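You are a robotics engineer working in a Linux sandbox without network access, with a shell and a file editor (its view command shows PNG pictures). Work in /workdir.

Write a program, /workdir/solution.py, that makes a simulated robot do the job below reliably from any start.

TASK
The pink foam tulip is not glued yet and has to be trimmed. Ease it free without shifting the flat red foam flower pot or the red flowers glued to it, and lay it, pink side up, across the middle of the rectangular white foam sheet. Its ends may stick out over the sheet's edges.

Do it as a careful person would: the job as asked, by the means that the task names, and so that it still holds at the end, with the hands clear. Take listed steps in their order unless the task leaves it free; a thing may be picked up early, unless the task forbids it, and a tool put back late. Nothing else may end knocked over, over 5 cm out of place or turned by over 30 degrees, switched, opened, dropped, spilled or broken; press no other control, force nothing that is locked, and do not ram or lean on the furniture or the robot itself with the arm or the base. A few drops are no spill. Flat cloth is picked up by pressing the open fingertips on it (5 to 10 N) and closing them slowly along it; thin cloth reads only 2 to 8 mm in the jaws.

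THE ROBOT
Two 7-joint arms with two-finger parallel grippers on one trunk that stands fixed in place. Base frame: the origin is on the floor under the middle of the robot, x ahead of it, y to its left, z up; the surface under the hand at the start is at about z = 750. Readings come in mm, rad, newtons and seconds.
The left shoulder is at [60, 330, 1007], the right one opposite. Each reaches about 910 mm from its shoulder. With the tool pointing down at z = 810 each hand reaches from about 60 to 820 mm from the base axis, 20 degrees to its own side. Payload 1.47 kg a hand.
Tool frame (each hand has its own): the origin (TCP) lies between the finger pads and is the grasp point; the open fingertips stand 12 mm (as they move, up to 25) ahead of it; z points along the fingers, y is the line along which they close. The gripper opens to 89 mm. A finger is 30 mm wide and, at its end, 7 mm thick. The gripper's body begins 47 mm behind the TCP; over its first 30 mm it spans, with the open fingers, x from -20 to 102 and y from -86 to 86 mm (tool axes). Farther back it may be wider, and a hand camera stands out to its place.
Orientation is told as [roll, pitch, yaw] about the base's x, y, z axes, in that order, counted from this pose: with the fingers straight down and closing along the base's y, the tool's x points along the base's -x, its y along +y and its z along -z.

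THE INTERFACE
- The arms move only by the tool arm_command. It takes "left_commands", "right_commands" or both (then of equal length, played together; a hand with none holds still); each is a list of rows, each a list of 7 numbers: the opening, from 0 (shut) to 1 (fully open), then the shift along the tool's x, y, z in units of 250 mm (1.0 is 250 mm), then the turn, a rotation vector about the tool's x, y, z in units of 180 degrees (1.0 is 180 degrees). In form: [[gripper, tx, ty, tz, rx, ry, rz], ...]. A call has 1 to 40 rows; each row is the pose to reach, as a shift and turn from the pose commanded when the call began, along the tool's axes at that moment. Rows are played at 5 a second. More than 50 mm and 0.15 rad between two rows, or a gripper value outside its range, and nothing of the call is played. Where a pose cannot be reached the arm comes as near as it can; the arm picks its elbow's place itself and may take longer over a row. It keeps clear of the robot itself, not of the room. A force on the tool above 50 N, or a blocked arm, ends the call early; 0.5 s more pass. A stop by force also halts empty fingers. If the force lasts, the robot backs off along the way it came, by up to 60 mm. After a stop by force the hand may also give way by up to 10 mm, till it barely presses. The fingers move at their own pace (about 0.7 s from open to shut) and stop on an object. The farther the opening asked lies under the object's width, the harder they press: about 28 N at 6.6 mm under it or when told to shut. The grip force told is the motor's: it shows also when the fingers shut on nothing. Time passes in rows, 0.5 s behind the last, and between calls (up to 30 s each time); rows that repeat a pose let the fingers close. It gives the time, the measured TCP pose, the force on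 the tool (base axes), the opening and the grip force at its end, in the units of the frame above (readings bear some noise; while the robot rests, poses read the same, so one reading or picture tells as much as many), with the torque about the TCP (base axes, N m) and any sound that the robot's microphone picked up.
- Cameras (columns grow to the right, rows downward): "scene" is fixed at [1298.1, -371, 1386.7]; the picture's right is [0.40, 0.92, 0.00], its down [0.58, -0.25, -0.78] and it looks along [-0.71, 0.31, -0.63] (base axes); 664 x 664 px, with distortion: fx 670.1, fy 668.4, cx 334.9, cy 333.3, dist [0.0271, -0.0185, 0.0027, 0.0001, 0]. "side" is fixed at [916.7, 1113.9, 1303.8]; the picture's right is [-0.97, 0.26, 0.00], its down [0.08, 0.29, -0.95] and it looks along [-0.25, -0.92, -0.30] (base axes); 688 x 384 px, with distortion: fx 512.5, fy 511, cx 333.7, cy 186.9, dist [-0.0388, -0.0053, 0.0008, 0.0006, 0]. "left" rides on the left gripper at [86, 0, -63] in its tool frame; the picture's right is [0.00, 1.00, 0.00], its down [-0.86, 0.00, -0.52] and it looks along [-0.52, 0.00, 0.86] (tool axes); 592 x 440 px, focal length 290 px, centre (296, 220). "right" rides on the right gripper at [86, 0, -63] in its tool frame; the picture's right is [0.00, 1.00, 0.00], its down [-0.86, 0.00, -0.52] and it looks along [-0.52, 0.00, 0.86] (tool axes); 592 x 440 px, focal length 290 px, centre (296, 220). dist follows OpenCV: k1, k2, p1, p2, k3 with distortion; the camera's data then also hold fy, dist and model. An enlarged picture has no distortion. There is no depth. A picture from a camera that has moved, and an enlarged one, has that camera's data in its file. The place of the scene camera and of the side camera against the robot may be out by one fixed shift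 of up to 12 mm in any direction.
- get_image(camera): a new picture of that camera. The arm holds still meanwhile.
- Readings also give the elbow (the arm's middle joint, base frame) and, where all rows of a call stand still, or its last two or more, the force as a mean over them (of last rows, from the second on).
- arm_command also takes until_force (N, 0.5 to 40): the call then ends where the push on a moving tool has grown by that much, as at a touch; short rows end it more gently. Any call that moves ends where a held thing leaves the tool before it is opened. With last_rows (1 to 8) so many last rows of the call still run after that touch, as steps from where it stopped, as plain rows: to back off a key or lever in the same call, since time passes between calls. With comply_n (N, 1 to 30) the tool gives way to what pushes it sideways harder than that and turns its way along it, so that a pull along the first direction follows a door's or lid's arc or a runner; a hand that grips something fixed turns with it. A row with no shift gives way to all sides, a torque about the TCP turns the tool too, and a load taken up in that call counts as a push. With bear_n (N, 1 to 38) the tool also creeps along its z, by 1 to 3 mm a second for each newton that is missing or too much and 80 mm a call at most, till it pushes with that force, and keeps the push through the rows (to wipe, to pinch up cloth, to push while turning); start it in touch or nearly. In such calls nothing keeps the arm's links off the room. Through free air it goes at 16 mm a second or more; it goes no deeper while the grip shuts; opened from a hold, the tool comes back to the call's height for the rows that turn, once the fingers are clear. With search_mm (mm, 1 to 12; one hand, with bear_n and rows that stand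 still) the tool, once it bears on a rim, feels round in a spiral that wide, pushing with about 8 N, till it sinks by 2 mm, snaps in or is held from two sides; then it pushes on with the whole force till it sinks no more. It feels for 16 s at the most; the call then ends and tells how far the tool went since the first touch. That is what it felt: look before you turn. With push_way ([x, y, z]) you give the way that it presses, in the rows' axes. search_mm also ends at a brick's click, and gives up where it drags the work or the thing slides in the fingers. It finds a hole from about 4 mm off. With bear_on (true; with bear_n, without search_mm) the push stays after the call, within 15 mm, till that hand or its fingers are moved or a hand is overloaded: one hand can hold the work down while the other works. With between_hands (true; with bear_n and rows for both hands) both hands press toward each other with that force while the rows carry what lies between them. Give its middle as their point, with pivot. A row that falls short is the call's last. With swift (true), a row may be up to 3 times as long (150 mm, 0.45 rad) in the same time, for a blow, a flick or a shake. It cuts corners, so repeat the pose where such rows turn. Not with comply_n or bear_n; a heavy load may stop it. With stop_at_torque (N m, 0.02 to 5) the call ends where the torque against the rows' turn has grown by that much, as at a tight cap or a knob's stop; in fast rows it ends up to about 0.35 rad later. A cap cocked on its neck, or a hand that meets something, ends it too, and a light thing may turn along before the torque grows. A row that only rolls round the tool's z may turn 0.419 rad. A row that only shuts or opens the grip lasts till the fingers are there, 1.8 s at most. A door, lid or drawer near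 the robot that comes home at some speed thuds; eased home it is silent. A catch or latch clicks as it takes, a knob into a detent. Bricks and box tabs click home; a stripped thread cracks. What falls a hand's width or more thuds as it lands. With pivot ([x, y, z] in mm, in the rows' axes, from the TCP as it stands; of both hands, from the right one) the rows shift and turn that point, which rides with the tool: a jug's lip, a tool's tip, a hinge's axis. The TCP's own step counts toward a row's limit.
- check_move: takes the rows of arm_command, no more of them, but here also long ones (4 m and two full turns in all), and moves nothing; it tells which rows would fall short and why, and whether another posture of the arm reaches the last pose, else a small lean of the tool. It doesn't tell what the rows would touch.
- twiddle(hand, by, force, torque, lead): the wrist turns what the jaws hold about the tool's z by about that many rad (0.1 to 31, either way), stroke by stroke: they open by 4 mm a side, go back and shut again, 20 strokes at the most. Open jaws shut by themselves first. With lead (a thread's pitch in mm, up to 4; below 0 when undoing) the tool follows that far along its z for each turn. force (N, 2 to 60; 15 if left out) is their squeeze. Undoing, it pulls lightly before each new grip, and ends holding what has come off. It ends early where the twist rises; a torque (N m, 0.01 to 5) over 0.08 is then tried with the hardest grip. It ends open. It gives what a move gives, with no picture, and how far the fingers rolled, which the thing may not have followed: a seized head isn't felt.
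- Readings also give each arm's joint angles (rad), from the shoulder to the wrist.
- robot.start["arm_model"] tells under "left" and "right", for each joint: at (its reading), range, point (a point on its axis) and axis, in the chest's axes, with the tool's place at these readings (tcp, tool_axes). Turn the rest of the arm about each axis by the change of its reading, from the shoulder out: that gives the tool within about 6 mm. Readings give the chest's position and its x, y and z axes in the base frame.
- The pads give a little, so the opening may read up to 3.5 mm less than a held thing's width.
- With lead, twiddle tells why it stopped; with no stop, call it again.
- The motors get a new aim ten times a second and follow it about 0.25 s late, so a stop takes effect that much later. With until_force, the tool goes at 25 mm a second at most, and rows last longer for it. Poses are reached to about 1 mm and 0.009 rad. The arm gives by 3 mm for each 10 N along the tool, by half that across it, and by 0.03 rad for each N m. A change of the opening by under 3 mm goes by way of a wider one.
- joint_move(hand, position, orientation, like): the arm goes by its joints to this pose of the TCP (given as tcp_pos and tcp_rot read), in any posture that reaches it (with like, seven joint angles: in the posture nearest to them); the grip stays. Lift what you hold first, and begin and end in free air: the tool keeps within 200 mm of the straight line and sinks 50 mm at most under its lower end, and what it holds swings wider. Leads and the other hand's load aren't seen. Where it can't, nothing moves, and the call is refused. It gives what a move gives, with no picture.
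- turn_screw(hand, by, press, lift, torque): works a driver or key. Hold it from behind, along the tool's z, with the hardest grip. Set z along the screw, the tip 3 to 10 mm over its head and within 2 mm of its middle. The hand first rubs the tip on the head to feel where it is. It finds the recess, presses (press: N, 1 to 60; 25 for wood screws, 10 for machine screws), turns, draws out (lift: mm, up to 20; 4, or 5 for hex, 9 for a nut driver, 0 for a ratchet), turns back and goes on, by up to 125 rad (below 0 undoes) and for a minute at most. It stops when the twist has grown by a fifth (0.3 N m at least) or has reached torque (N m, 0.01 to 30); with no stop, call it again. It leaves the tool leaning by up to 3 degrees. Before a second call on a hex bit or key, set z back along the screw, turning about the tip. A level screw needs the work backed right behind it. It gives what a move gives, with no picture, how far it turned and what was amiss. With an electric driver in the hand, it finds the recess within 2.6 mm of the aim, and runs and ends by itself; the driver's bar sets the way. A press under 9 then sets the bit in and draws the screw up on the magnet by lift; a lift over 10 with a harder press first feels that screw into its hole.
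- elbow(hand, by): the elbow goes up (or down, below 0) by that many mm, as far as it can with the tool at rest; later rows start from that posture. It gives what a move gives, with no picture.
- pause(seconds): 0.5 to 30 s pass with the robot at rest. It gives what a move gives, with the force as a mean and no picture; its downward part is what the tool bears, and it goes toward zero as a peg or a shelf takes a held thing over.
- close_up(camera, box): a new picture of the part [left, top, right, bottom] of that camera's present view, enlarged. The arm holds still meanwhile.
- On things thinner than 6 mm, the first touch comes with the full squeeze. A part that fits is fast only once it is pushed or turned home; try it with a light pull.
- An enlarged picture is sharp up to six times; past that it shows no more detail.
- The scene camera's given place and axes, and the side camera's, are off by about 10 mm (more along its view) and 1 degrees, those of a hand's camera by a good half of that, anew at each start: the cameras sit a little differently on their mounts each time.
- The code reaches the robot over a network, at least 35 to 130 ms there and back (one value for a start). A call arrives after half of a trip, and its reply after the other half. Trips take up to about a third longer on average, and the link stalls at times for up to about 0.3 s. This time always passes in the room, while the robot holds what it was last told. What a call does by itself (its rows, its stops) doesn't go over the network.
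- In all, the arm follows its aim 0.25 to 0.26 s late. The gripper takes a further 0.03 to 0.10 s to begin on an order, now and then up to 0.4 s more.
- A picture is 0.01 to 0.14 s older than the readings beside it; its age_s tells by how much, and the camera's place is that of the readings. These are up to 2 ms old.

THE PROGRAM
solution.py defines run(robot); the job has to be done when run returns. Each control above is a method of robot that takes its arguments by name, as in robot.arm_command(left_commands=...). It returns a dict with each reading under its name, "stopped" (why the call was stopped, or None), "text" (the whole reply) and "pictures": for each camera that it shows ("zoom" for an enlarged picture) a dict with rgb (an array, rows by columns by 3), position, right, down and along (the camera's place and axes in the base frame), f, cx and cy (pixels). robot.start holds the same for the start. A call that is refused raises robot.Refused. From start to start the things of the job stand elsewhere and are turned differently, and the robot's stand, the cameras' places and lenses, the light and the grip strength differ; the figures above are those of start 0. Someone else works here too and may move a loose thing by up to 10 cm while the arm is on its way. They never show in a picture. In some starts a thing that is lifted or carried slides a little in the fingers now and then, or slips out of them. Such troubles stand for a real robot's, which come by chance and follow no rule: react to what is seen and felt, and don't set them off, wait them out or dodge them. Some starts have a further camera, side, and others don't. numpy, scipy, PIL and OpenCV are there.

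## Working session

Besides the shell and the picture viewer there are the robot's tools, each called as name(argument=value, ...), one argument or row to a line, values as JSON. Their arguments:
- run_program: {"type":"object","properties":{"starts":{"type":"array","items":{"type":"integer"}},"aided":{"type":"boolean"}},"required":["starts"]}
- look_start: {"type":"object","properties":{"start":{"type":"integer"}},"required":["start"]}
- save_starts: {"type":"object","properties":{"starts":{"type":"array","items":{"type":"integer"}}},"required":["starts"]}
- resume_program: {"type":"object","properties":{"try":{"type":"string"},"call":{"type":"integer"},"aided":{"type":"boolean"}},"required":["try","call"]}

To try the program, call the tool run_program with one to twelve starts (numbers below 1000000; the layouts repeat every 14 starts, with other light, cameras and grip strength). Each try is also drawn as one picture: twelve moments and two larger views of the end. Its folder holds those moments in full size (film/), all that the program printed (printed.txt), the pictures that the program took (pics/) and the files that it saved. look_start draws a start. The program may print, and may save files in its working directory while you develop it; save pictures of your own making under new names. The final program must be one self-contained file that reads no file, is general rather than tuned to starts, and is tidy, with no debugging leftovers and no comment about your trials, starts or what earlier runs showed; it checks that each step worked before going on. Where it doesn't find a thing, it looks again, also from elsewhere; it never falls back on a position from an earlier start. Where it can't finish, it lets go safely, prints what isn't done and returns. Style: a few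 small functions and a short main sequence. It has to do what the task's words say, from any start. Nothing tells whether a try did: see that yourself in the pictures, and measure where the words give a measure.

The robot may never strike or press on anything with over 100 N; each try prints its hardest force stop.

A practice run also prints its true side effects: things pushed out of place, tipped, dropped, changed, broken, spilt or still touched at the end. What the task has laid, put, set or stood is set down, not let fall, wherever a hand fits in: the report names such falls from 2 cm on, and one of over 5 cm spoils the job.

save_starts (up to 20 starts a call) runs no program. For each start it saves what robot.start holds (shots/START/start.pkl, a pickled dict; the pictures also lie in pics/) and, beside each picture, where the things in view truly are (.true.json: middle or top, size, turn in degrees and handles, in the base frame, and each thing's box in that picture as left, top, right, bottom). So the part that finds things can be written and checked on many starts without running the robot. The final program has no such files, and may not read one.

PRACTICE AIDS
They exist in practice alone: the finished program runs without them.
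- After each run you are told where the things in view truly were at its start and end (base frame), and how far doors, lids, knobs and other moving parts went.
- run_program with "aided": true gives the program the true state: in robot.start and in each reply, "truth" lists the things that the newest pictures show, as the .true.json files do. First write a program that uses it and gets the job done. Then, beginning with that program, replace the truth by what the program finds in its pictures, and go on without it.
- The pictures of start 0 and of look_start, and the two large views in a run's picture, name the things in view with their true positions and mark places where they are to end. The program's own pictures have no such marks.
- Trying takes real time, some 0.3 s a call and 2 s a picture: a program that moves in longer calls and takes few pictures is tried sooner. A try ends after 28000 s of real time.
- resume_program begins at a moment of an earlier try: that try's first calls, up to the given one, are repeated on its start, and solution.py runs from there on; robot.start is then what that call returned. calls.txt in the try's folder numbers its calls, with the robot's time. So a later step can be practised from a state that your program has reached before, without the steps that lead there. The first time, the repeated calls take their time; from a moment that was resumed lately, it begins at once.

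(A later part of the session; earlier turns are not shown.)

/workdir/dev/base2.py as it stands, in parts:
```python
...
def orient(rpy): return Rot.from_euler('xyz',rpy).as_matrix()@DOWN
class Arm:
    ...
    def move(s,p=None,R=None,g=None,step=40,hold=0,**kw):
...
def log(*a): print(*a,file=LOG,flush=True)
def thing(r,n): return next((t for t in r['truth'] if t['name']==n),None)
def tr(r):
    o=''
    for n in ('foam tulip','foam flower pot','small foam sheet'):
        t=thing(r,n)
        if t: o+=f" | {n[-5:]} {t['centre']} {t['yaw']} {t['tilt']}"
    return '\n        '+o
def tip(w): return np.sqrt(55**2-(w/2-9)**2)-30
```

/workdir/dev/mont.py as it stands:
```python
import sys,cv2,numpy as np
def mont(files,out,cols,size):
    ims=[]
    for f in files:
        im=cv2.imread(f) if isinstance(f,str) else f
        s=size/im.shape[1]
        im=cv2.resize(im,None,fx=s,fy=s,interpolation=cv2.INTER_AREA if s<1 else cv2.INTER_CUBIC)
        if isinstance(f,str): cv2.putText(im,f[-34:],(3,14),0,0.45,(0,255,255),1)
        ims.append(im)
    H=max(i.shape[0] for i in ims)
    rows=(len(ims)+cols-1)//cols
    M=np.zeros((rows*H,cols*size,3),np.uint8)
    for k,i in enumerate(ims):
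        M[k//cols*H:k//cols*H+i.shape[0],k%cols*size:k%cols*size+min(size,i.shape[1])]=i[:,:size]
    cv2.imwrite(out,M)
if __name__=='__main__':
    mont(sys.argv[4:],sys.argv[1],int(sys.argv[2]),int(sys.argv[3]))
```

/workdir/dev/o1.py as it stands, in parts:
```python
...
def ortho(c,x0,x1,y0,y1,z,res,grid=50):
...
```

```bash
cd /workdir; cat dev/base2.py > solution.py; cat >> solution.py <<'E'
def run(robot):
    a=Arm(robot,'right'); b=Arm(robot,'left')
    T=np.array(thing(robot.start,'foam tulip')['centre'])
    S=np.array(thing(robot.start,'small foam sheet')['centre'])
    def jm(h,p,rpy):
        like=list(h.last[h.side+'_joint angles'][:6])+[0]
        r=robot.joint_move(hand=h.side,position=[float(v) for v in p],orientation=rpy,like=like)
        h.p=np.array(p,float);h.R=orient(rpy);h.last=r
        log('## jm',r[h.side+'_tcp_pos'],r[h.side+'_tcp_rot'],r[h.side+'_joint angles'],r[h.side+'_elbow'],r['stopped'],r['time_s'])
    def note(s,r): log('##',s,r['right_tcp_pos'],r['right_tcp_rot'][:2],r['right_grip_width'],r['right_grasp_force'],str(r['stopped'])[:60],tr(r)[9:])
    jm(b,[S[0],S[1]+220,1060],[0,0.15,-1.57])
    robot.get_image(camera='left')
    G=T+[-131,8,0]; yaw=np.radians(171)
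    jm(a,[G[0]-41,G[1]+6,900],[0,.544,yaw]); robot.get_image(camera='right')
    R=orient([0,0,yaw])
    a.move([G[0],G[1],814+25+15],R,g=0)
    note('touch',a.move(a.p+[0,0,-27],step=.7,until_force=2.5))
    top=a.p[2]-24.3
    note('up',a.move(a.p+[0,0,10]))
    a.move(g=1)
    z=top-10+tip(63)
    note('down',a.move([G[0],G[1],z],step=3,until_force=3))
    r=a.move(g=66/89)
    r=a.move(g=60/89); note('grip',r)
    r=a.move(g=(r['right_grip_width']-1.0)/89); note('light',r)
    robot.get_image(camera='right')
    Rn=Rot.from_rotvec(-a.R[:,1]*(4/305)).as_matrix()@a.R
    note('lift',a.move(a.p+[0,0,5],Rn,step=1))
    for k in range(3): note('pull',a.move(a.p-30*R[:,0],step=4))
    note('firm',a.move(g=55/89))
    note('lift',a.move(a.p+[0,0,12],step=4))
    robot.get_image(camera='right')
    note('back',a.move([S[0]-131,a.p[1],a.p[2]],R,step=12))
    M=a.p+131*R[:,0]
    for d in (30,60,90):
        Rn=orient([0,0,np.radians(180+d)]); note('turn',a.move(M-131*Rn[:,0],Rn,step=12))
    note('over',a.move([S[0],S[1]-131,a.p[2]-25],step=12))
    robot.get_image(camera='left');robot.get_image(camera='right')
    note('set',a.move(a.p+[0,0,-40],step=1.5,until_force=3))
    note('open',a.move(g=.92))
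    note('up',a.move(a.p+[0,0,150]))
    robot.get_image(camera='left');robot.get_image(camera='right')
E
cat > dev/col.py <<'E'
import pickle,json,numpy as np,sys,cv2
sys.path.insert(0,'dev')
from o1 import *
for s in range(20):
    d=pickle.load(open(f'shots/{s}/start.pkl','rb'))
    T={t['name']:t for t in json.load(open(f'shots/{s}/pics/000_scene.true.json'))['things']}
    c=np.array(T['foam tulip']['centre']); o=f'{s:2d}'
    for cam in ('scene','side','right'):
        im=ortho(d['pictures'][cam],c[0]-200,c[0]-60,c[1]-60,c[1]+80,814,2,0)[...,::-1].astype(float)
        r,g,b=im.reshape(-1,3).T
        m=(r-g>.3*r)&(r>50); q=((b-g)/(r-g+1e-6))[m]
        if m.sum()<200: continue
        t=cv2.threshold(np.clip(q*200+60,0,255).astype(np.uint8),0,255,cv2.THRESH_OTSU)[0]; t=(t-60)/200
        px=im.reshape(-1,3)[m]
        o+=f' | {cam} red {np.median(q[q<t]):5.2f} pink {np.median(q[q>t]):.2f} {np.median(px[q>t],0).astype(int)}'
    print(o)
E
python3 dev/col.py
```

```text
 0 | scene red  0.00 pink 0.28 [199  98 126] | side red  0.00 pink 0.25 [188  93 117] | right red  0.00 pink 0.24 [212 104 131]
 1 | scene red  0.04 pink 0.37 [189  93 129] | side red  0.03 pink 0.33 [164  80 107] | right red  0.03 pink 0.34 [190  94 126]
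 2 | scene red -0.02 pink 0.19 [199  91 112] | side red -0.02 pink 0.19 [167  74  92] | right red -0.02 pink 0.17 [202  92 111]
 3 | scene red  0.00 pink 0.24 [198  94 119] | side red  0.00 pink 0.26 [180  87 111] | right red  0.00 pink 0.26 [195  95 121]
 4 | scene red  0.00 pink 0.24 [186  83 107] | side red  0.03 pink 0.32 [177  86 115] | right red  0.01 pink 0.28 [198  94 123]
 5 | scene red  0.01 pink 0.28 [194  96 123] | side red  0.01 pink 0.27 [170  84 108]
 6 | scene red -0.02 pink 0.20 [178  84 103] | side red -0.04 pink 0.14 [166  79  91] | right red -0.03 pink 0.15 [116  57  68]
 7 | scene red  0.01 pink 0.27 [170  82 106] | side red  0.02 pink 0.30 [155  76 100] | right red  0.04 pink 0.37 [174  87 120]
 8 | scene red  0.01 pink 0.28 [180  85 111] | side red  0.01 pink 0.29 [165  80 105] | right red  0.00 pink 0.25 [203  97 124]
 9 | scene red  0.07 pink 0.46 [179  92 132] | side red  0.05 pink 0.35 [163  82 110] | right red  0.06 pink 0.42 [189  96 135]
10 | scene red  0.00 pink 0.27 [187  89 115] | side red -0.01 pink 0.22 [197  91 114] | right red  0.01 pink 0.29 [173  84 110]
11 | scene red  0.02 pink 0.29 [157  75  99] | side red  0.00 pink 0.27 [159  75  98] | right red  0.02 pink 0.30 [187  90 120]
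12 | scene red  0.03 pink 0.34 [193  94 127] | side red  0.00 pink 0.25 [151  69  89] | right red  0.01 pink 0.29 [181  86 114]
13 | scene red  0.01 pink 0.24 [237 106 137] | side red  0.00 pink 0.26 [168  82 103]
14 | scene red -0.03 pink 0.19 [193  87 107] | side red -0.04 pink 0.17 [233 110 131] | right red -0.02 pink 0.24 [238 116 145]
15 | scene red  0.04 pink 0.35 [201  99 134] | side red  0.04 pink 0.35 [202 101 136] | right red  0.05 pink 0.38 [200 101 139]
16 | scene red  0.01 pink 0.26 [189  88 115] | side red -0.01 pink 0.22 [163  76  94] | right red  0.02 pink 0.31 [226 110 146]
17 | scene red -0.02 pink 0.20 [183  84 105] | side red -0.01 pink 0.22 [147  72  88] | right red -0.02 pink 0.21 [198  94 117]
18 | scene red  0.01 pink 0.26 [185  86 112] | side red  0.00 pink 0.23 [180  88 109] | right red  0.03 pink 0.32 [202  97 131]
19 | scene red  0.00 pink 0.23 [180  82 104] | side red -0.01 pink 0.19 [191  85 105] | right red  0.01 pink 0.25 [202  94 122]
```

run_program(
  starts=[0,5,7,12,13,2],
  aided=true,
)

```text
start 0: the program ran to its end; ended at 58 s after 32 calls; force stops 0; side effects: none; picture: runs/007_start0/film.png
truly, at the start (base frame, mm): foam tulip middle [771.0, -45.0, 807.0], turned 90.0 degrees; small foam sheet middle [407.0, -2.0, 757.0], turned -79.0 degrees; foam flower pot middle [961.0, -83.0, 801.0], turned 90.0 degrees; foam offcut middle [628.0, 183.0, 789.0], turned 3.0 degrees; foam offcut middle [672.0, 179.0, 823.0], turned 94.0 degrees; foam offcut middle [629.0, 301.0, 819.0], turned 96.0 degrees; foam offcut middle [681.0, 172.0, 806.0], turned 67.0 degrees; foam offcut middle [654.0, 279.0, 810.0], turned 144.0 degrees; foam offcut middle [642.0, 367.0, 786.0], turned 65.0 degrees; foam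 offcut middle [728.0, 307.0, 828.0], turned 121.0 degrees; foam offcut middle [730.0, 288.0, 806.0], turned 101.0 degrees; foam flower middle [785.0, 34.0, 791.0], turned 90.0 degrees; foam scrap middle [689.0, 357.0, 793.0], turned 102.0 degrees; foam flower middle [756.0, -17.0, 791.0], turned 90.0 degrees; foam leaf middle [747.0, 117.0, 785.0], turned 126.0 degrees; foam bar middle [681.0, 378.0, 795.0], turned 29.0 degrees
truly, at the end (base frame, mm): foam tulip middle [392.0, -1.0, 770.0], turned -172.0 degrees; small foam sheet middle [407.0, -2.0, 757.0], turned -79.0 degrees; foam flower pot middle [961.0, -83.0, 801.0], turned 90.0 degrees; foam flower middle [759.0, -95.0, 791.0], turned 90.0 degrees; foam flower middle [761.0, -173.0, 791.0], turned 90.0 degrees; foam flower middle [756.0, -17.0, 791.0], turned 90.0 degrees; foam offcut middle [629.0, 301.0, 819.0], turned 96.0 degrees; foam offcut middle [628.0, 183.0, 789.0], turned 3.0 degrees; foam offcut middle [672.0, 179.0, 823.0], turned 94.0 degrees; foam offcut middle [654.0, 279.0, 810.0], turned 144.0 degrees; foam offcut middle [681.0, 172.0, 806.0], turned 67.0 degrees; foam flower middle [805.0, -213.0, 791.0], turned 90.0 degrees; foam flower middle [785.0, 34.0, 791.0], turned 90.0 degrees; foam offcut middle [642.0, 367.0, 786.0], turned 65.0 degrees; foam offcut middle [728.0, 307.0, 828.0], turned 121.0 degrees; foam bar middle [681.0, 378.0, 795.0], turned 29.0 degrees
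truly, parts that move: wooden box lid turns from 0 (shut) to 100 (open) degrees: -0 at the start, -0 to -0 on the way, -0 at the end

start 5: the program ran to its end; ended at 60 s after 32 calls; force stops 0; side effects: none; picture: runs/007_start5/film.png
truly, at the start (base frame, mm): foam tulip middle [771.0, -95.0, 807.0], turned 90.0 degrees; small foam sheet middle [364.0, 189.0, 756.0], turned 1.0 degrees; foam flower pot middle [961.0, -133.0, 801.0], turned 90.0 degrees; scrap tub middle [340.0, -760.0, 785.0], turned 90.0 degrees; wooden box lid middle [650.0, -526.0, 819.0], turned to -0.0 degrees (shut 0.0, open 100.0); foam offcut middle [629.0, 251.0, 819.0], turned 96.0 degrees; pencil middle [450.0, -840.0, 754.0], turned 96.0 degrees; wooden box middle [650.0, -526.0, 781.0], turned 85.0 degrees; foam offcut middle [654.0, 229.0, 810.0], turned 144.0 degrees; foam offcut middle [628.0, 133.0, 789.0], turned 3.0 degrees; foam offcut middle [642.0, 317.0, 786.0], turned 65.0 degrees; foam offcut middle [672.0, 129.0, 823.0], turned 94.0 degrees; foam bar middle [681.0, 328.0, 795.0], turned 29.0 degrees; foam offcut middle [681.0, 122.0, 806.0], turned 67.0 degrees; foam scrap middle [689.0, 307.0, 793.0], turned 102.0 degrees; foam offcut middle [728.0, 257.0, 828.0], turned 121.0 degrees
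truly, at the end (base frame, mm): foam tulip middle [350.0, 191.0, 769.0], turned -172.0 degrees; small foam sheet middle [364.0, 189.0, 756.0], turned 1.0 degrees; foam flower pot middle [961.0, -133.0, 801.0], turned 90.0 degrees; foam offcut middle [628.0, 133.0, 789.0], turned 3.0 degrees; foam offcut middle [672.0, 129.0, 823.0], turned 94.0 degrees; foam offcut middle [629.0, 251.0, 819.0], turned 96.0 degrees; foam offcut middle [681.0, 122.0, 806.0], turned 67.0 degrees; foam offcut middle [654.0, 229.0, 810.0], turned 144.0 degrees; foam flower middle [756.0, -67.0, 791.0], turned 90.0 degrees; foam flower middle [785.0, -16.0, 791.0], turned 90.0 degrees; foam offcut middle [642.0, 317.0, 786.0], turned 65.0 degrees; foam sheet offcut middle [624.0, 482.0, 766.0], turned 102.0 degrees; foam flower middle [759.0, -145.0, 791.0], turned 90.0 degrees; foam leaf middle [747.0, 67.0, 785.0], turned 126.0 degrees; foam bar middle [681.0, 328.0, 795.0], turned 29.0 degrees; pot of red poster paint middle [300.0, 710.0, 771.0], turned 90.0 degrees
truly, parts that move: wooden box lid turns from 0 (shut) to 100 (open) degrees: -0 at the start, -0 to -0 on the way, -0 at the end

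start 7: the program ran to its end; ended at 59 s after 32 calls; force stops 0; side effects: none; picture: runs/007_start7/film.png
truly, at the start (base frame, mm): foam tulip middle [771.0, -145.0, 807.0], turned 90.0 degrees; small foam sheet middle [398.0, -21.0, 757.0], turned -42.0 degrees; foam flower pot middle [961.0, -183.0, 801.0], turned 90.0 degrees; foam offcut middle [629.0, 201.0, 819.0], turned 96.0 degrees; foam offcut middle [628.0, 83.0, 789.0], turned 3.0 degrees; foam offcut middle [672.0, 79.0, 823.0], turned 94.0 degrees; foam offcut middle [654.0, 179.0, 810.0], turned 144.0 degrees; foam offcut middle [681.0, 72.0, 806.0], turned 67.0 degrees; foam offcut middle [642.0, 267.0, 786.0], turned 65.0 degrees; foam offcut middle [728.0, 207.0, 828.0], turned 121.0 degrees; foam scrap middle [689.0, 257.0, 793.0], turned 102.0 degrees; foam bar middle [681.0, 278.0, 795.0], turned 29.0 degrees; foam offcut middle [730.0, 188.0, 806.0], turned 101.0 degrees; foam offcut middle [742.0, 198.0, 790.0], turned 55.0 degrees; foam leaf middle [756.0, 110.0, 786.0], turned 177.0 degrees; foam leaf middle [747.0, 17.0, 785.0], turned 126.0 degrees
truly, at the end (base frame, mm): foam tulip middle [384.0, -20.0, 770.0], turned -172.0 degrees; small foam sheet middle [398.0, -21.0, 757.0], turned -42.0 degrees; foam flower pot middle [961.0, -183.0, 801.0], turned 90.0 degrees; foam flower middle [759.0, -195.0, 791.0], turned 90.0 degrees; foam flower middle [757.0, -117.0, 791.0], turned 90.0 degrees; foam offcut middle [629.0, 201.0, 819.0], turned 96.0 degrees; foam flower middle [761.0, -273.0, 791.0], turned 90.0 degrees; foam offcut middle [628.0, 83.0, 789.0], turned 3.0 degrees; foam offcut middle [654.0, 179.0, 810.0], turned 144.0 degrees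; foam offcut middle [672.0, 79.0, 823.0], turned 94.0 degrees; foam flower middle [785.0, -66.0, 791.0], turned 90.0 degrees; foam offcut middle [642.0, 267.0, 786.0], turned 65.0 degrees; foam offcut middle [681.0, 72.0, 806.0], turned 67.0 degrees; foam bar middle [681.0, 278.0, 795.0], turned 29.0 degrees; foam scrap middle [689.0, 257.0, 793.0], turned 102.0 degrees; foam offcut middle [728.0, 207.0, 828.0], turned 121.0 degrees
truly, parts that move: wooden box lid turns from 0 (shut) to 100 (open) degrees: -0 at the start, -0 to -0 on the way, -0 at the end

start 12: the program ran to its end; ended at 60 s after 32 calls; force stops 0; side effects: none; picture: runs/007_start12/film.png
truly, at the start (base frame, mm): foam tulip middle [821.0, -95.0, 807.0], turned 90.0 degrees; small foam sheet middle [372.0, 4.0, 756.0], turned -167.0 degrees; foam flower pot middle [1011.0, -133.0, 801.0], turned 90.0 degrees; foam flower middle [811.0, -223.0, 791.0], turned 90.0 degrees; foam flower middle [809.0, -145.0, 791.0], turned 90.0 degrees; foam flower middle [855.0, -263.0, 791.0], turned 90.0 degrees; foam offcut middle [679.0, 251.0, 819.0], turned 96.0 degrees; foam flower middle [806.0, -67.0, 791.0], turned 90.0 degrees; foam offcut middle [678.0, 133.0, 789.0], turned 3.0 degrees; wooden box lid middle [700.0, -526.0, 819.0], turned to -0.0 degrees (shut 0.0, open 100.0); foam offcut middle [722.0, 129.0, 823.0], turned 94.0 degrees; foam offcut middle [704.0, 229.0, 810.0], turned 144.0 degrees; foam offcut middle [731.0, 122.0, 806.0], turned 67.0 degrees; wooden box middle [700.0, -526.0, 781.0], turned 85.0 degrees; foam offcut middle [692.0, 317.0, 786.0], turned 65.0 degrees; foam flower middle [835.0, -16.0, 791.0], turned 90.0 degrees
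truly, at the end (base frame, mm): foam tulip middle [356.0, 4.0, 769.0], turned -171.0 degrees; small foam sheet middle [373.0, 6.0, 756.0], turned -167.0 degrees; foam flower pot middle [1011.0, -133.0, 801.0], turned 90.0 degrees; foam offcut middle [679.0, 251.0, 819.0], turned 96.0 degrees; foam flower middle [809.0, -145.0, 791.0], turned 90.0 degrees; foam flower middle [807.0, -67.0, 791.0], turned 90.0 degrees; foam flower middle [811.0, -223.0, 791.0], turned 90.0 degrees; foam offcut middle [678.0, 133.0, 789.0], turned 3.0 degrees; foam offcut middle [704.0, 229.0, 810.0], turned 144.0 degrees; foam offcut middle [722.0, 129.0, 823.0], turned 94.0 degrees; foam offcut middle [692.0, 317.0, 786.0], turned 65.0 degrees; foam flower middle [835.0, -16.0, 791.0], turned 90.0 degrees
truly, parts that move: wooden box lid turns from 0 (shut) to 100 (open) degrees: -0 at the start, -0 to -0 on the way, -0 at the end

start 13: the program ran to its end; ended at 62 s after 32 calls; force stops 0; side effects: none; picture: runs/007_start13/film.png
truly, at the start (base frame, mm): foam tulip middle [771.0, -95.0, 807.0], turned 90.0 degrees; small foam sheet middle [347.0, 242.0, 756.0], turned 84.0 degrees; foam flower pot middle [961.0, -133.0, 801.0], turned 90.0 degrees; wooden box lid middle [650.0, -526.0, 819.0], turned to -0.0 degrees (shut 0.0, open 100.0); scrap tub middle [340.0, -760.0, 785.0], turned 90.0 degrees; wooden box middle [650.0, -526.0, 781.0], turned 85.0 degrees; foam offcut middle [629.0, 251.0, 819.0], turned 96.0 degrees; pencil middle [450.0, -840.0, 754.0], turned 96.0 degrees; foam offcut middle [654.0, 229.0, 810.0], turned 144.0 degrees; foam offcut middle [642.0, 317.0, 786.0], turned 65.0 degrees; foam offcut middle [628.0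, 133.0, 789.0], turned 3.0 degrees; foam offcut middle [672.0, 129.0, 823.0], turned 94.0 degrees; foam bar middle [681.0, 328.0, 795.0], turned 29.0 degrees; foam scrap middle [689.0, 307.0, 793.0], turned 102.0 degrees; foam offcut middle [681.0, 122.0, 806.0], turned 67.0 degrees; foam offcut middle [728.0, 257.0, 828.0], turned 121.0 degrees
truly, at the end (base frame, mm): foam tulip middle [330.0, 243.0, 769.0], turned -171.0 degrees; small foam sheet middle [346.0, 242.0, 756.0], turned 83.0 degrees; foam flower pot middle [961.0, -133.0, 801.0], turned 90.0 degrees; foam offcut middle [628.0, 133.0, 789.0], turned 3.0 degrees; foam offcut middle [629.0, 251.0, 819.0], turned 96.0 degrees; foam offcut middle [672.0, 129.0, 823.0], turned 94.0 degrees; foam offcut middle [654.0, 229.0, 810.0], turned 144.0 degrees; foam offcut middle [681.0, 122.0, 806.0], turned 67.0 degrees; pot of red poster paint middle [300.0, 710.0, 771.0], turned 90.0 degrees; foam offcut middle [642.0, 317.0, 786.0], turned 65.0 degrees; foam sheet offcut middle [624.0, 482.0, 766.0], turned 102.0 degrees; unpainted foam flower head middle [469.0, 711.0, 759.0], turned 104.0 degrees; foam flower middle [756.0, -67.0, 791.0], turned 90.0 degrees; foam offcut middle [728.0, 257.0, 828.0], turned 121.0 degrees; foam scrap middle [689.0, 307.0, 793.0], turned 102.0 degrees; foam flower middle [785.0, -16.0, 791.0], turned 90.0 degrees
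truly, parts that move: wooden box lid turns from 0 (shut) to 100 (open) degrees: -0 at the start, -0 to -0 on the way, -0 at the end

start 2: the program ran to its end; ended at 63 s after 32 calls; force stops 0; side effects: none; picture: runs/007_start2/film.png
truly, at the start (base frame, mm): foam tulip middle [771.0, -145.0, 807.0], turned 90.0 degrees; small foam sheet middle [329.0, 223.0, 756.0], turned 171.0 degrees; foam flower pot middle [961.0, -183.0, 801.0], turned 90.0 degrees; foam flower middle [759.0, -195.0, 791.0], turned 90.0 degrees; foam flower middle [756.0, -117.0, 791.0], turned 90.0 degrees; foam offcut middle [629.0, 201.0, 819.0], turned 96.0 degrees; foam flower middle [761.0, -273.0, 791.0], turned 90.0 degrees; foam offcut middle [654.0, 179.0, 810.0], turned 144.0 degrees; foam offcut middle [642.0, 267.0, 786.0], turned 65.0 degrees; foam flower middle [785.0, -66.0, 791.0], turned 90.0 degrees; foam offcut middle [628.0, 83.0, 789.0], turned 3.0 degrees; foam offcut middle [672.0, 79.0, 823.0], turned 94.0 degrees; foam bar middle [681.0, 278.0, 795.0], turned 29.0 degrees; foam offcut middle [681.0, 72.0, 806.0], turned 67.0 degrees; foam offcut middle [728.0, 207.0, 828.0], turned 121.0 degrees; foam scrap middle [689.0, 257.0, 793.0], turned 102.0 degrees
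truly, at the end (base frame, mm): foam tulip middle [314.0, 223.0, 769.0], turned -172.0 degrees; small foam sheet middle [329.0, 223.0, 756.0], turned 171.0 degrees; foam flower pot middle [961.0, -183.0, 801.0], turned 90.0 degrees; foam offcut middle [628.0, 83.0, 789.0], turned 3.0 degrees; foam offcut middle [629.0, 201.0, 819.0], turned 96.0 degrees; foam offcut middle [672.0, 79.0, 823.0], turned 94.0 degrees; foam offcut middle [654.0, 179.0, 810.0], turned 144.0 degrees; pot of red poster paint middle [300.0, 660.0, 771.0], turned 90.0 degrees; foam offcut middle [681.0, 72.0, 806.0], turned 67.0 degrees; foam offcut middle [642.0, 267.0, 786.0], turned 65.0 degrees; unpainted foam flower head middle [469.0, 661.0, 759.0], turned 104.0 degrees; foam sheet offcut middle [624.0, 432.0, 766.0], turned 102.0 degrees; foam bar middle [681.0, 278.0, 795.0], turned 29.0 degrees; foam scrap middle [689.0, 257.0, 793.0], turned 102.0 degrees; pot of green poster paint middle [300.0, 750.0, 771.0], turned 90.0 degrees; foam offcut middle [728.0, 207.0, 828.0], turned 121.0 degrees
truly, parts that move: wooden box lid turns from 0 (shut) to 100 (open) degrees: -0 at the start, -0 to -0 on the way, -0 at the end
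```

```bash
cd /workdir; for s in 0 5 7 12 13 2; do echo == $s; grep -E '^## (jm|touch|light|pull|back|over|set|up)' runs/007_start$s/log.txt | sed 's/\.0\b//g; s/None//; s/, / /g; s/  */ /g; s/tulip//; s/r pot//; s/sheet//; s/stopped in row.*tool c/STOP/'; done
```

```text
== 0
## jm [406.9 217.9 1060.1] [0.003 0.152 -1.569] [-0.831 -0.684 0.904 2.101 0.368 1.501 1.496] [-17.8 185.1 1253.1] 5.4
## jm [599.1 -31.4 899.4] [-0.002 0.548 2.981] [1.059 0.384 -0.525 1.972 -0.412 0.461 1.101] [156.3 -208.1 1262.7] 10.2
## touch [640 -37 838.4] [0 0] 0 22.1 STOPhange |  [771 -45 807] 90 0 |  [961 -83 801] 90 0 |  [407 -2 757] -79 0
## up [640 -36.6 848.3] [-0.001 0] 0 22.5 |  [771 -45 807] 90 0 |  [961 -83 801] 90 0 |  [407 -2 757] -79 0
## light [640.4 -36.9 824.1] [0 0] 63.4 4.7 |  [772 -43 807] 89 0 |  [961 -83 801] 90 0 |  [407 -2 757] -79 0
## pull [610.4 -32 829.2] [0 -0.012] 63.4 4.1 |  [742 -38 811] 89 1 |  [961 -83 801] 90 0 |  [407 -2 757] -79 0
## pull [580.9 -27.8 828.9] [0 -0.012] 63.4 4.4 |  [712 -34 810] 89 1 |  [961 -83 801] 90 0 |  [407 -2 757] -79 0
## pull [551 -23 829.1] [0 -0.014] 63.4 4.6 |  [682 -29 810] 89 1 |  [961 -83 801] 90 0 |  [407 -2 757] -79 0
## back [276 -23.2 841.1] [0.002 -0.002] 62.1 22.2 |  [408 -29 823] 89 0 |  [961 -83 801] 90 0 |  [407 -2 757] -79 0
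## over [407.3 -132.6 815.9] [0.001 0.003] 62.1 22.2 |  [393 -2 799] -172 0 |  [961 -83 801] 90 0 |  [407 -2 757] -79 0
## set [407.1 -133.2 779.8] [0.001 0.003] 62.1 22.1 STOPhange |  [392 -4 788] -172 10 |  [961 -83 801] 90 0 |  [407 -2 757] -79 0
## up [406.8 -133.3 929.9] [0.003 0.005] 82.1 0.1 |  [392 -1 770] -172 0 |  [961 -83 801] 90 0 |  [407 -2 757] -79 0
== 5
## jm [363.8 408.6 1059.6] [-0.001 0.148 -1.566] [-0.442 -0.609 0.22 2.321 -0.019 1.381 1.321] [-51.1 267.4 1273.7] 5.2
## jm [598.5 -80.7 899.7] [0.002 0.548 2.985] [0.588 0.267 -0.108 2.063 -0.703 0.463 1.229] [168.9 -260.9 1278.3] 7.5
## touch [640.4 -86.8 838.4] [0.004 0] 0 22 STOPhange |  [771 -95 807] 90 0 |  [961 -133 801] 90 0 |  [364 189 756] 1 0
## up [639.3 -87.2 848.8] [0.002 0.002] 0 22.8 |  [771 -95 807] 90 0 |  [961 -133 801] 90 0 |  [364 189 756] 1 0
## light [639.7 -86.8 824.6] [0.002 0] 63.3 4.7 |  [772 -93 807] 89 0 |  [961 -133 801] 90 0 |  [364 189 756] 1 0
## pull [609.7 -82.2 829.5] [0 -0.016] 63.3 4.2 |  [742 -89 810] 89 1 |  [961 -133 801] 90 0 |  [364 189 756] 1 0
## pull [580.4 -77.7 829.3] [0 -0.016] 63.3 4.8 |  [712 -84 810] 89 1 |  [961 -133 801] 90 0 |  [364 189 756] 1 0
## pull [550.9 -73.3 829.8] [0 -0.016] 63.3 4.5 |  [683 -80 811] 89 1 |  [961 -133 801] 90 0 |  [364 189 756] 1 0
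## back [232.3 -73.4 841.8] [-0.002 -0.002] 62.2 22.7 |  [365 -80 824] 89 1 |  [961 -133 801] 90 0 |  [364 189 756] 1 0
## over [363.1 58.5 816.5] [0.003 0.007] 62.2 23.1 |  [349 191 800] -172 1 |  [961 -133 801] 90 0 |  [364 189 756] 1 0
## set [364.5 58.7 786.8] [0.005 0.007] 62.2 22.8 STOPhange |  [350 191 770] -172 1 |  [961 -133 801] 90 0 |  [364 189 756] 1 0
## up [363.8 59.3 935.4] [0.004 0.004] 81.2 0.1 |  [350 191 769] -172 0 |  [961 -133 801] 90 0 |  [364 189 756] 1 0
== 7
## jm [397.6 199.1 1060.5] [0.003 0.152 -1.569] [-0.845 -0.742 0.93 2.093 0.421 1.539 1.497] [-24.3 172.3 1243.8] 5.4
## jm [598.9 -130.9 899.4] [0 0.547 2.983] [0.501 0.202 -0.119 2.159 -0.71 0.391 1.161] [161.7 -284.7 1280.6] 10.3
## touch [640 -136.9 838.3] [0.004 0.003] 0.2 22.1 STOPhange |  [771 -145 807] 90 0 |  [961 -183 801] 90 0 |  [398 -21 757] -42 0
## up [639.2 -137.3 847.6] [0.005 0.003] 0.2 22.5 |  [771 -145 807] 90 0 |  [961 -183 801] 90 0 |  [398 -21 757] -42 0
## light [640.6 -136 824.1] [0.004 0] 63 4.8 |  [772 -143 807] 89 0 |  [961 -183 801] 90 0 |  [398 -21 757] -42 0
## pull [610.1 -131.9 828.8] [0 -0.009] 63 4 |  [742 -138 810] 89 1 |  [961 -183 801] 90 0 |  [398 -21 757] -42 0
## pull [580.7 -127.1 828.8] [0 -0.009] 63 4.2 |  [712 -133 810] 89 1 |  [961 -183 801] 90 0 |  [398 -21 757] -42 0
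## pull [550.3 -122.1 829.1] [0 -0.009] 63 4.6 |  [682 -129 811] 89 1 |  [961 -183 801] 90 0 |  [398 -21 757] -42 0
## back [267.1 -124.1 842.3] [-0.007 -0.004] 61.3 20.8 |  [399 -130 824] 89 1 |  [961 -183 801] 90 0 |  [398 -21 757] -42 0
## over [398 -151.9 815.3] [0 0.009] 61.3 20.8 |  [384 -20 798] -172 0 |  [961 -183 801] 90 0 |  [398 -21 757] -42 0
## set [398.4 -151.9 786.8] [0.002 0.009] 61.3 20.9 STOPhange |  [384 -20 771] -172 1 |  [961 -183 801] 90 0 |  [398 -21 757] -42 1
## up [396.8 -150.2 936.6] [0.002 0.007] 81.5 0.1 |  [384 -20 770] -172 1 |  [961 -183 801] 90 0 |  [398 -21 757] -42 1
== 12
## jm [372.2 223.5 1060.4] [-0.002 0.147 -1.573] [-0.67 -0.738 0.771 2.194 0.342 1.524 1.51] [-51.1 193.8 1248.6] 5.4
## jm [649.6 -81.3 899.3] [-0.002 0.541 2.983] [0.988 0.457 -0.586 1.915 -0.19 0.405 0.822] [176.6 -204.6 1251.7] 10.1
## touch [689.9 -87 838.6] [0.002 0] 0.1 22 STOPhange |  [821 -95 807] 90 0 |  [1011 -133 801] 90 0 |  [372 4 756] -167 0
## up [690.3 -87.1 848] [0 0.002] 0.1 19.5 |  [821 -95 807] 90 0 |  [1011 -133 801] 90 0 |  [372 4 756] -167 0
## light [690 -87.7 824.3] [0 0] 63.2 4.1 |  [822 -93 807] 89 0 |  [1011 -133 801] 90 0 |  [372 4 756] -167 0
## pull [660.4 -82.7 829.9] [-0.002 -0.007] 63.2 4.6 |  [792 -88 811] 89 1 |  [1011 -133 801] 90 0 |  [372 4 756] -167 0
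## pull [630.6 -77.5 829.9] [0.002 -0.012] 63.2 4.8 |  [762 -83 811] 89 1 |  [1011 -133 801] 90 0 |  [372 4 756] -167 0
## pull [600.6 -72.6 829.3] [0.002 -0.014] 63.2 4.5 |  [732 -78 811] 89 1 |  [1011 -133 801] 90 0 |  [372 4 756] -167 0
## back [241.8 -72.5 841.6] [-0.002 -0.005] 62.1 23.4 |  [373 -76 818] 90 3 |  [1011 -133 801] 90 0 |  [372 4 756] -167 0
## over [373.2 -126.3 816.1] [0.003 0.005] 62.1 23 |  [356 4 788] -171 5 |  [1011 -133 801] 90 0 |  [372 4 756] -167 0
## set [372.6 -126.6 785.2] [0 0] 62.1 22.4 STOPhange |  [356 4 769] -171 0 |  [1011 -133 801] 90 0 |  [373 6 756] -167 0
## up [372.2 -128.8 933.3] [0.002 0.002] 81.1 0 |  [356 4 769] -171 0 |  [1011 -133 801] 90 0 |  [373 6 756] -167 0
== 13
## jm [347 461.8 1060.5] [-0.002 0.151 -1.569] [-0.379 -0.606 0.04 2.334 -0.124 1.365 1.25] [-54.8 281.7 1279.1] 5.2
## jm [599 -80.5 899.7] [0.004 0.545 2.983] [0.864 0.284 -0.396 2.073 -0.555 0.426 1.131] [157.7 -246.6 1275] 7.7
## touch [640.3 -87 838.4] [0.001 0] 0 22 STOPhange |  [771 -95 807] 90 0 |  [961 -133 801] 90 0 |  [347 242 756] 84 0
## up [640.4 -86.9 848.9] [0.001 0] 0 22.5 |  [771 -95 807] 90 0 |  [961 -133 801] 90 0 |  [347 242 756] 84 0
## light [639.5 -87.1 824.4] [0.001 0] 63.2 4.5 |  [772 -93 807] 89 0 |  [961 -133 801] 90 0 |  [347 242 756] 84 0
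## pull [609.8 -82.9 829.3] [-0.002 -0.012] 63.2 3.5 |  [742 -89 810] 89 1 |  [961 -133 801] 90 0 |  [347 242 756] 84 0
## pull [579.8 -77 829.9] [-0.002 -0.01] 63.2 4.2 |  [712 -83 811] 89 1 |  [961 -133 801] 90 0 |  [347 242 756] 84 0
## pull [550 -72.7 829.1] [-0.002 -0.01] 63.2 3.8 |  [682 -79 810] 89 1 |  [961 -133 801] 90 0 |  [347 242 756] 84 0
## back [215.1 -73.8 841.8] [0.004 -0.005] 62.6 17.3 |  [347 -80 823] 89 0 |  [961 -133 801] 90 0 |  [347 242 756] 84 0
## over [344.7 110.8 815.2] [0.002 0.002] 62.6 17 |  [329 243 797] -171 0 |  [961 -133 801] 90 0 |  [347 242 756] 84 0
## set [345.9 110.8 779.9] [0.004 0.003] 62.6 17.6 STOPhange |  [330 240 786] -171 10 |  [961 -133 801] 90 0 |  [346 242 756] 83 0
## up [347.2 110 928.2] [0.004 0.003] 81.8 0.2 |  [330 243 769] -171 0 |  [961 -133 801] 90 0 |  [346 242 756] 83 0
== 2
## jm [329.1 442.6 1060.1] [0 0.148 -1.571] [-0.503 -0.702 0.155 2.386 -0.038 1.395 1.196] [-67.4 251.3 1263.7] 5.2
## jm [598.5 -130.8 900.5] [0 0.546 2.984] [1.166 0.272 -0.792 2.192 -0.342 0.312 0.899] [141.3 -238.8 1280.5] 9.8
## touch [639.9 -136.6 838.7] [0.002 0.003] 0 14.8 STOPhange |  [771 -145 807] 90 0 |  [961 -183 801] 90 0 |  [329 223 756] 171 0
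## up [639.1 -138 848.3] [0.002 0.003] 0 16.7 |  [771 -145 807] 90 0 |  [961 -183 801] 90 0 |  [329 223 756] 171 0
## light [639.4 -137.4 824.1] [0.002 0.002] 63.7 2.5 |  [771 -143 807] 89 0 |  [961 -183 801] 90 0 |  [329 223 756] 171 0
## pull [610.2 -132.7 828.5] [-0.002 -0.014] 63.7 3.4 |  [742 -139 810] 89 1 |  [961 -183 801] 90 0 |  [329 223 756] 171 0
## pull [580.5 -128 829.3] [-0.004 -0.014] 63.7 2.8 |  [712 -134 811] 89 1 |  [961 -183 801] 90 0 |  [329 223 756] 171 0
## pull [551.5 -123.4 828.9] [-0.004 -0.014] 63.7 3.3 |  [683 -129 810] 89 1 |  [961 -183 801] 90 0 |  [329 223 756] 171 0
## back [198.8 -123.5 842.4] [0 -0.005] 62.3 17.6 |  [331 -129 825] 89 1 |  [961 -183 801] 90 0 |  [329 223 756] 171 0
## over [329.6 92.8 818.2] [0 0.005] 62.3 17.7 |  [315 224 802] -172 1 |  [961 -183 801] 90 0 |  [329 223 756] 171 0
## set [329.2 92 786.4] [0 0.005] 62.3 17.2 STOPhange |  [314 223 770] -172 1 |  [961 -183 801] 90 0 |  [329 223 756] 171 0
## up [330 93.2 937.7] [0 0.004] 81.7 0 |  [314 223 769] -172 0 |  [961 -183 801] 90 0 |  [329 223 756] 171 0
```

```bash
cd /workdir; ls runs/007_start0/pics/*.png runs/007_start12/pics/*.png | grep -v /000_ | tr '\n' ' '; python3 dev/mont.py dev/m1.png 4 440 $(ls runs/007_start0/pics/*.png | grep -v /000_) $(ls runs/007_start12/pics/*.png | grep -v /000_ | tail -4)
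```

```text
runs/007_start0/pics/003_left.png runs/007_start0/pics/005_right.png runs/007_start0/pics/017_right.png runs/007_start0/pics/026_right.png runs/007_start0/pics/034_left.png runs/007_start0/pics/035_right.png runs/007_start0/pics/040_left.png runs/007_start0/pics/041_right.png runs/007_start12/pics/003_left.png runs/007_start12/pics/005_right.png runs/007_start12/pics/017_right.png runs/007_start12/pics/026_right.png runs/007_start12/pics/034_left.png runs/007_start12/pics/035_right.png runs/007_start12/pics/040_left.png runs/007_start12/pics/041_right.png 
```

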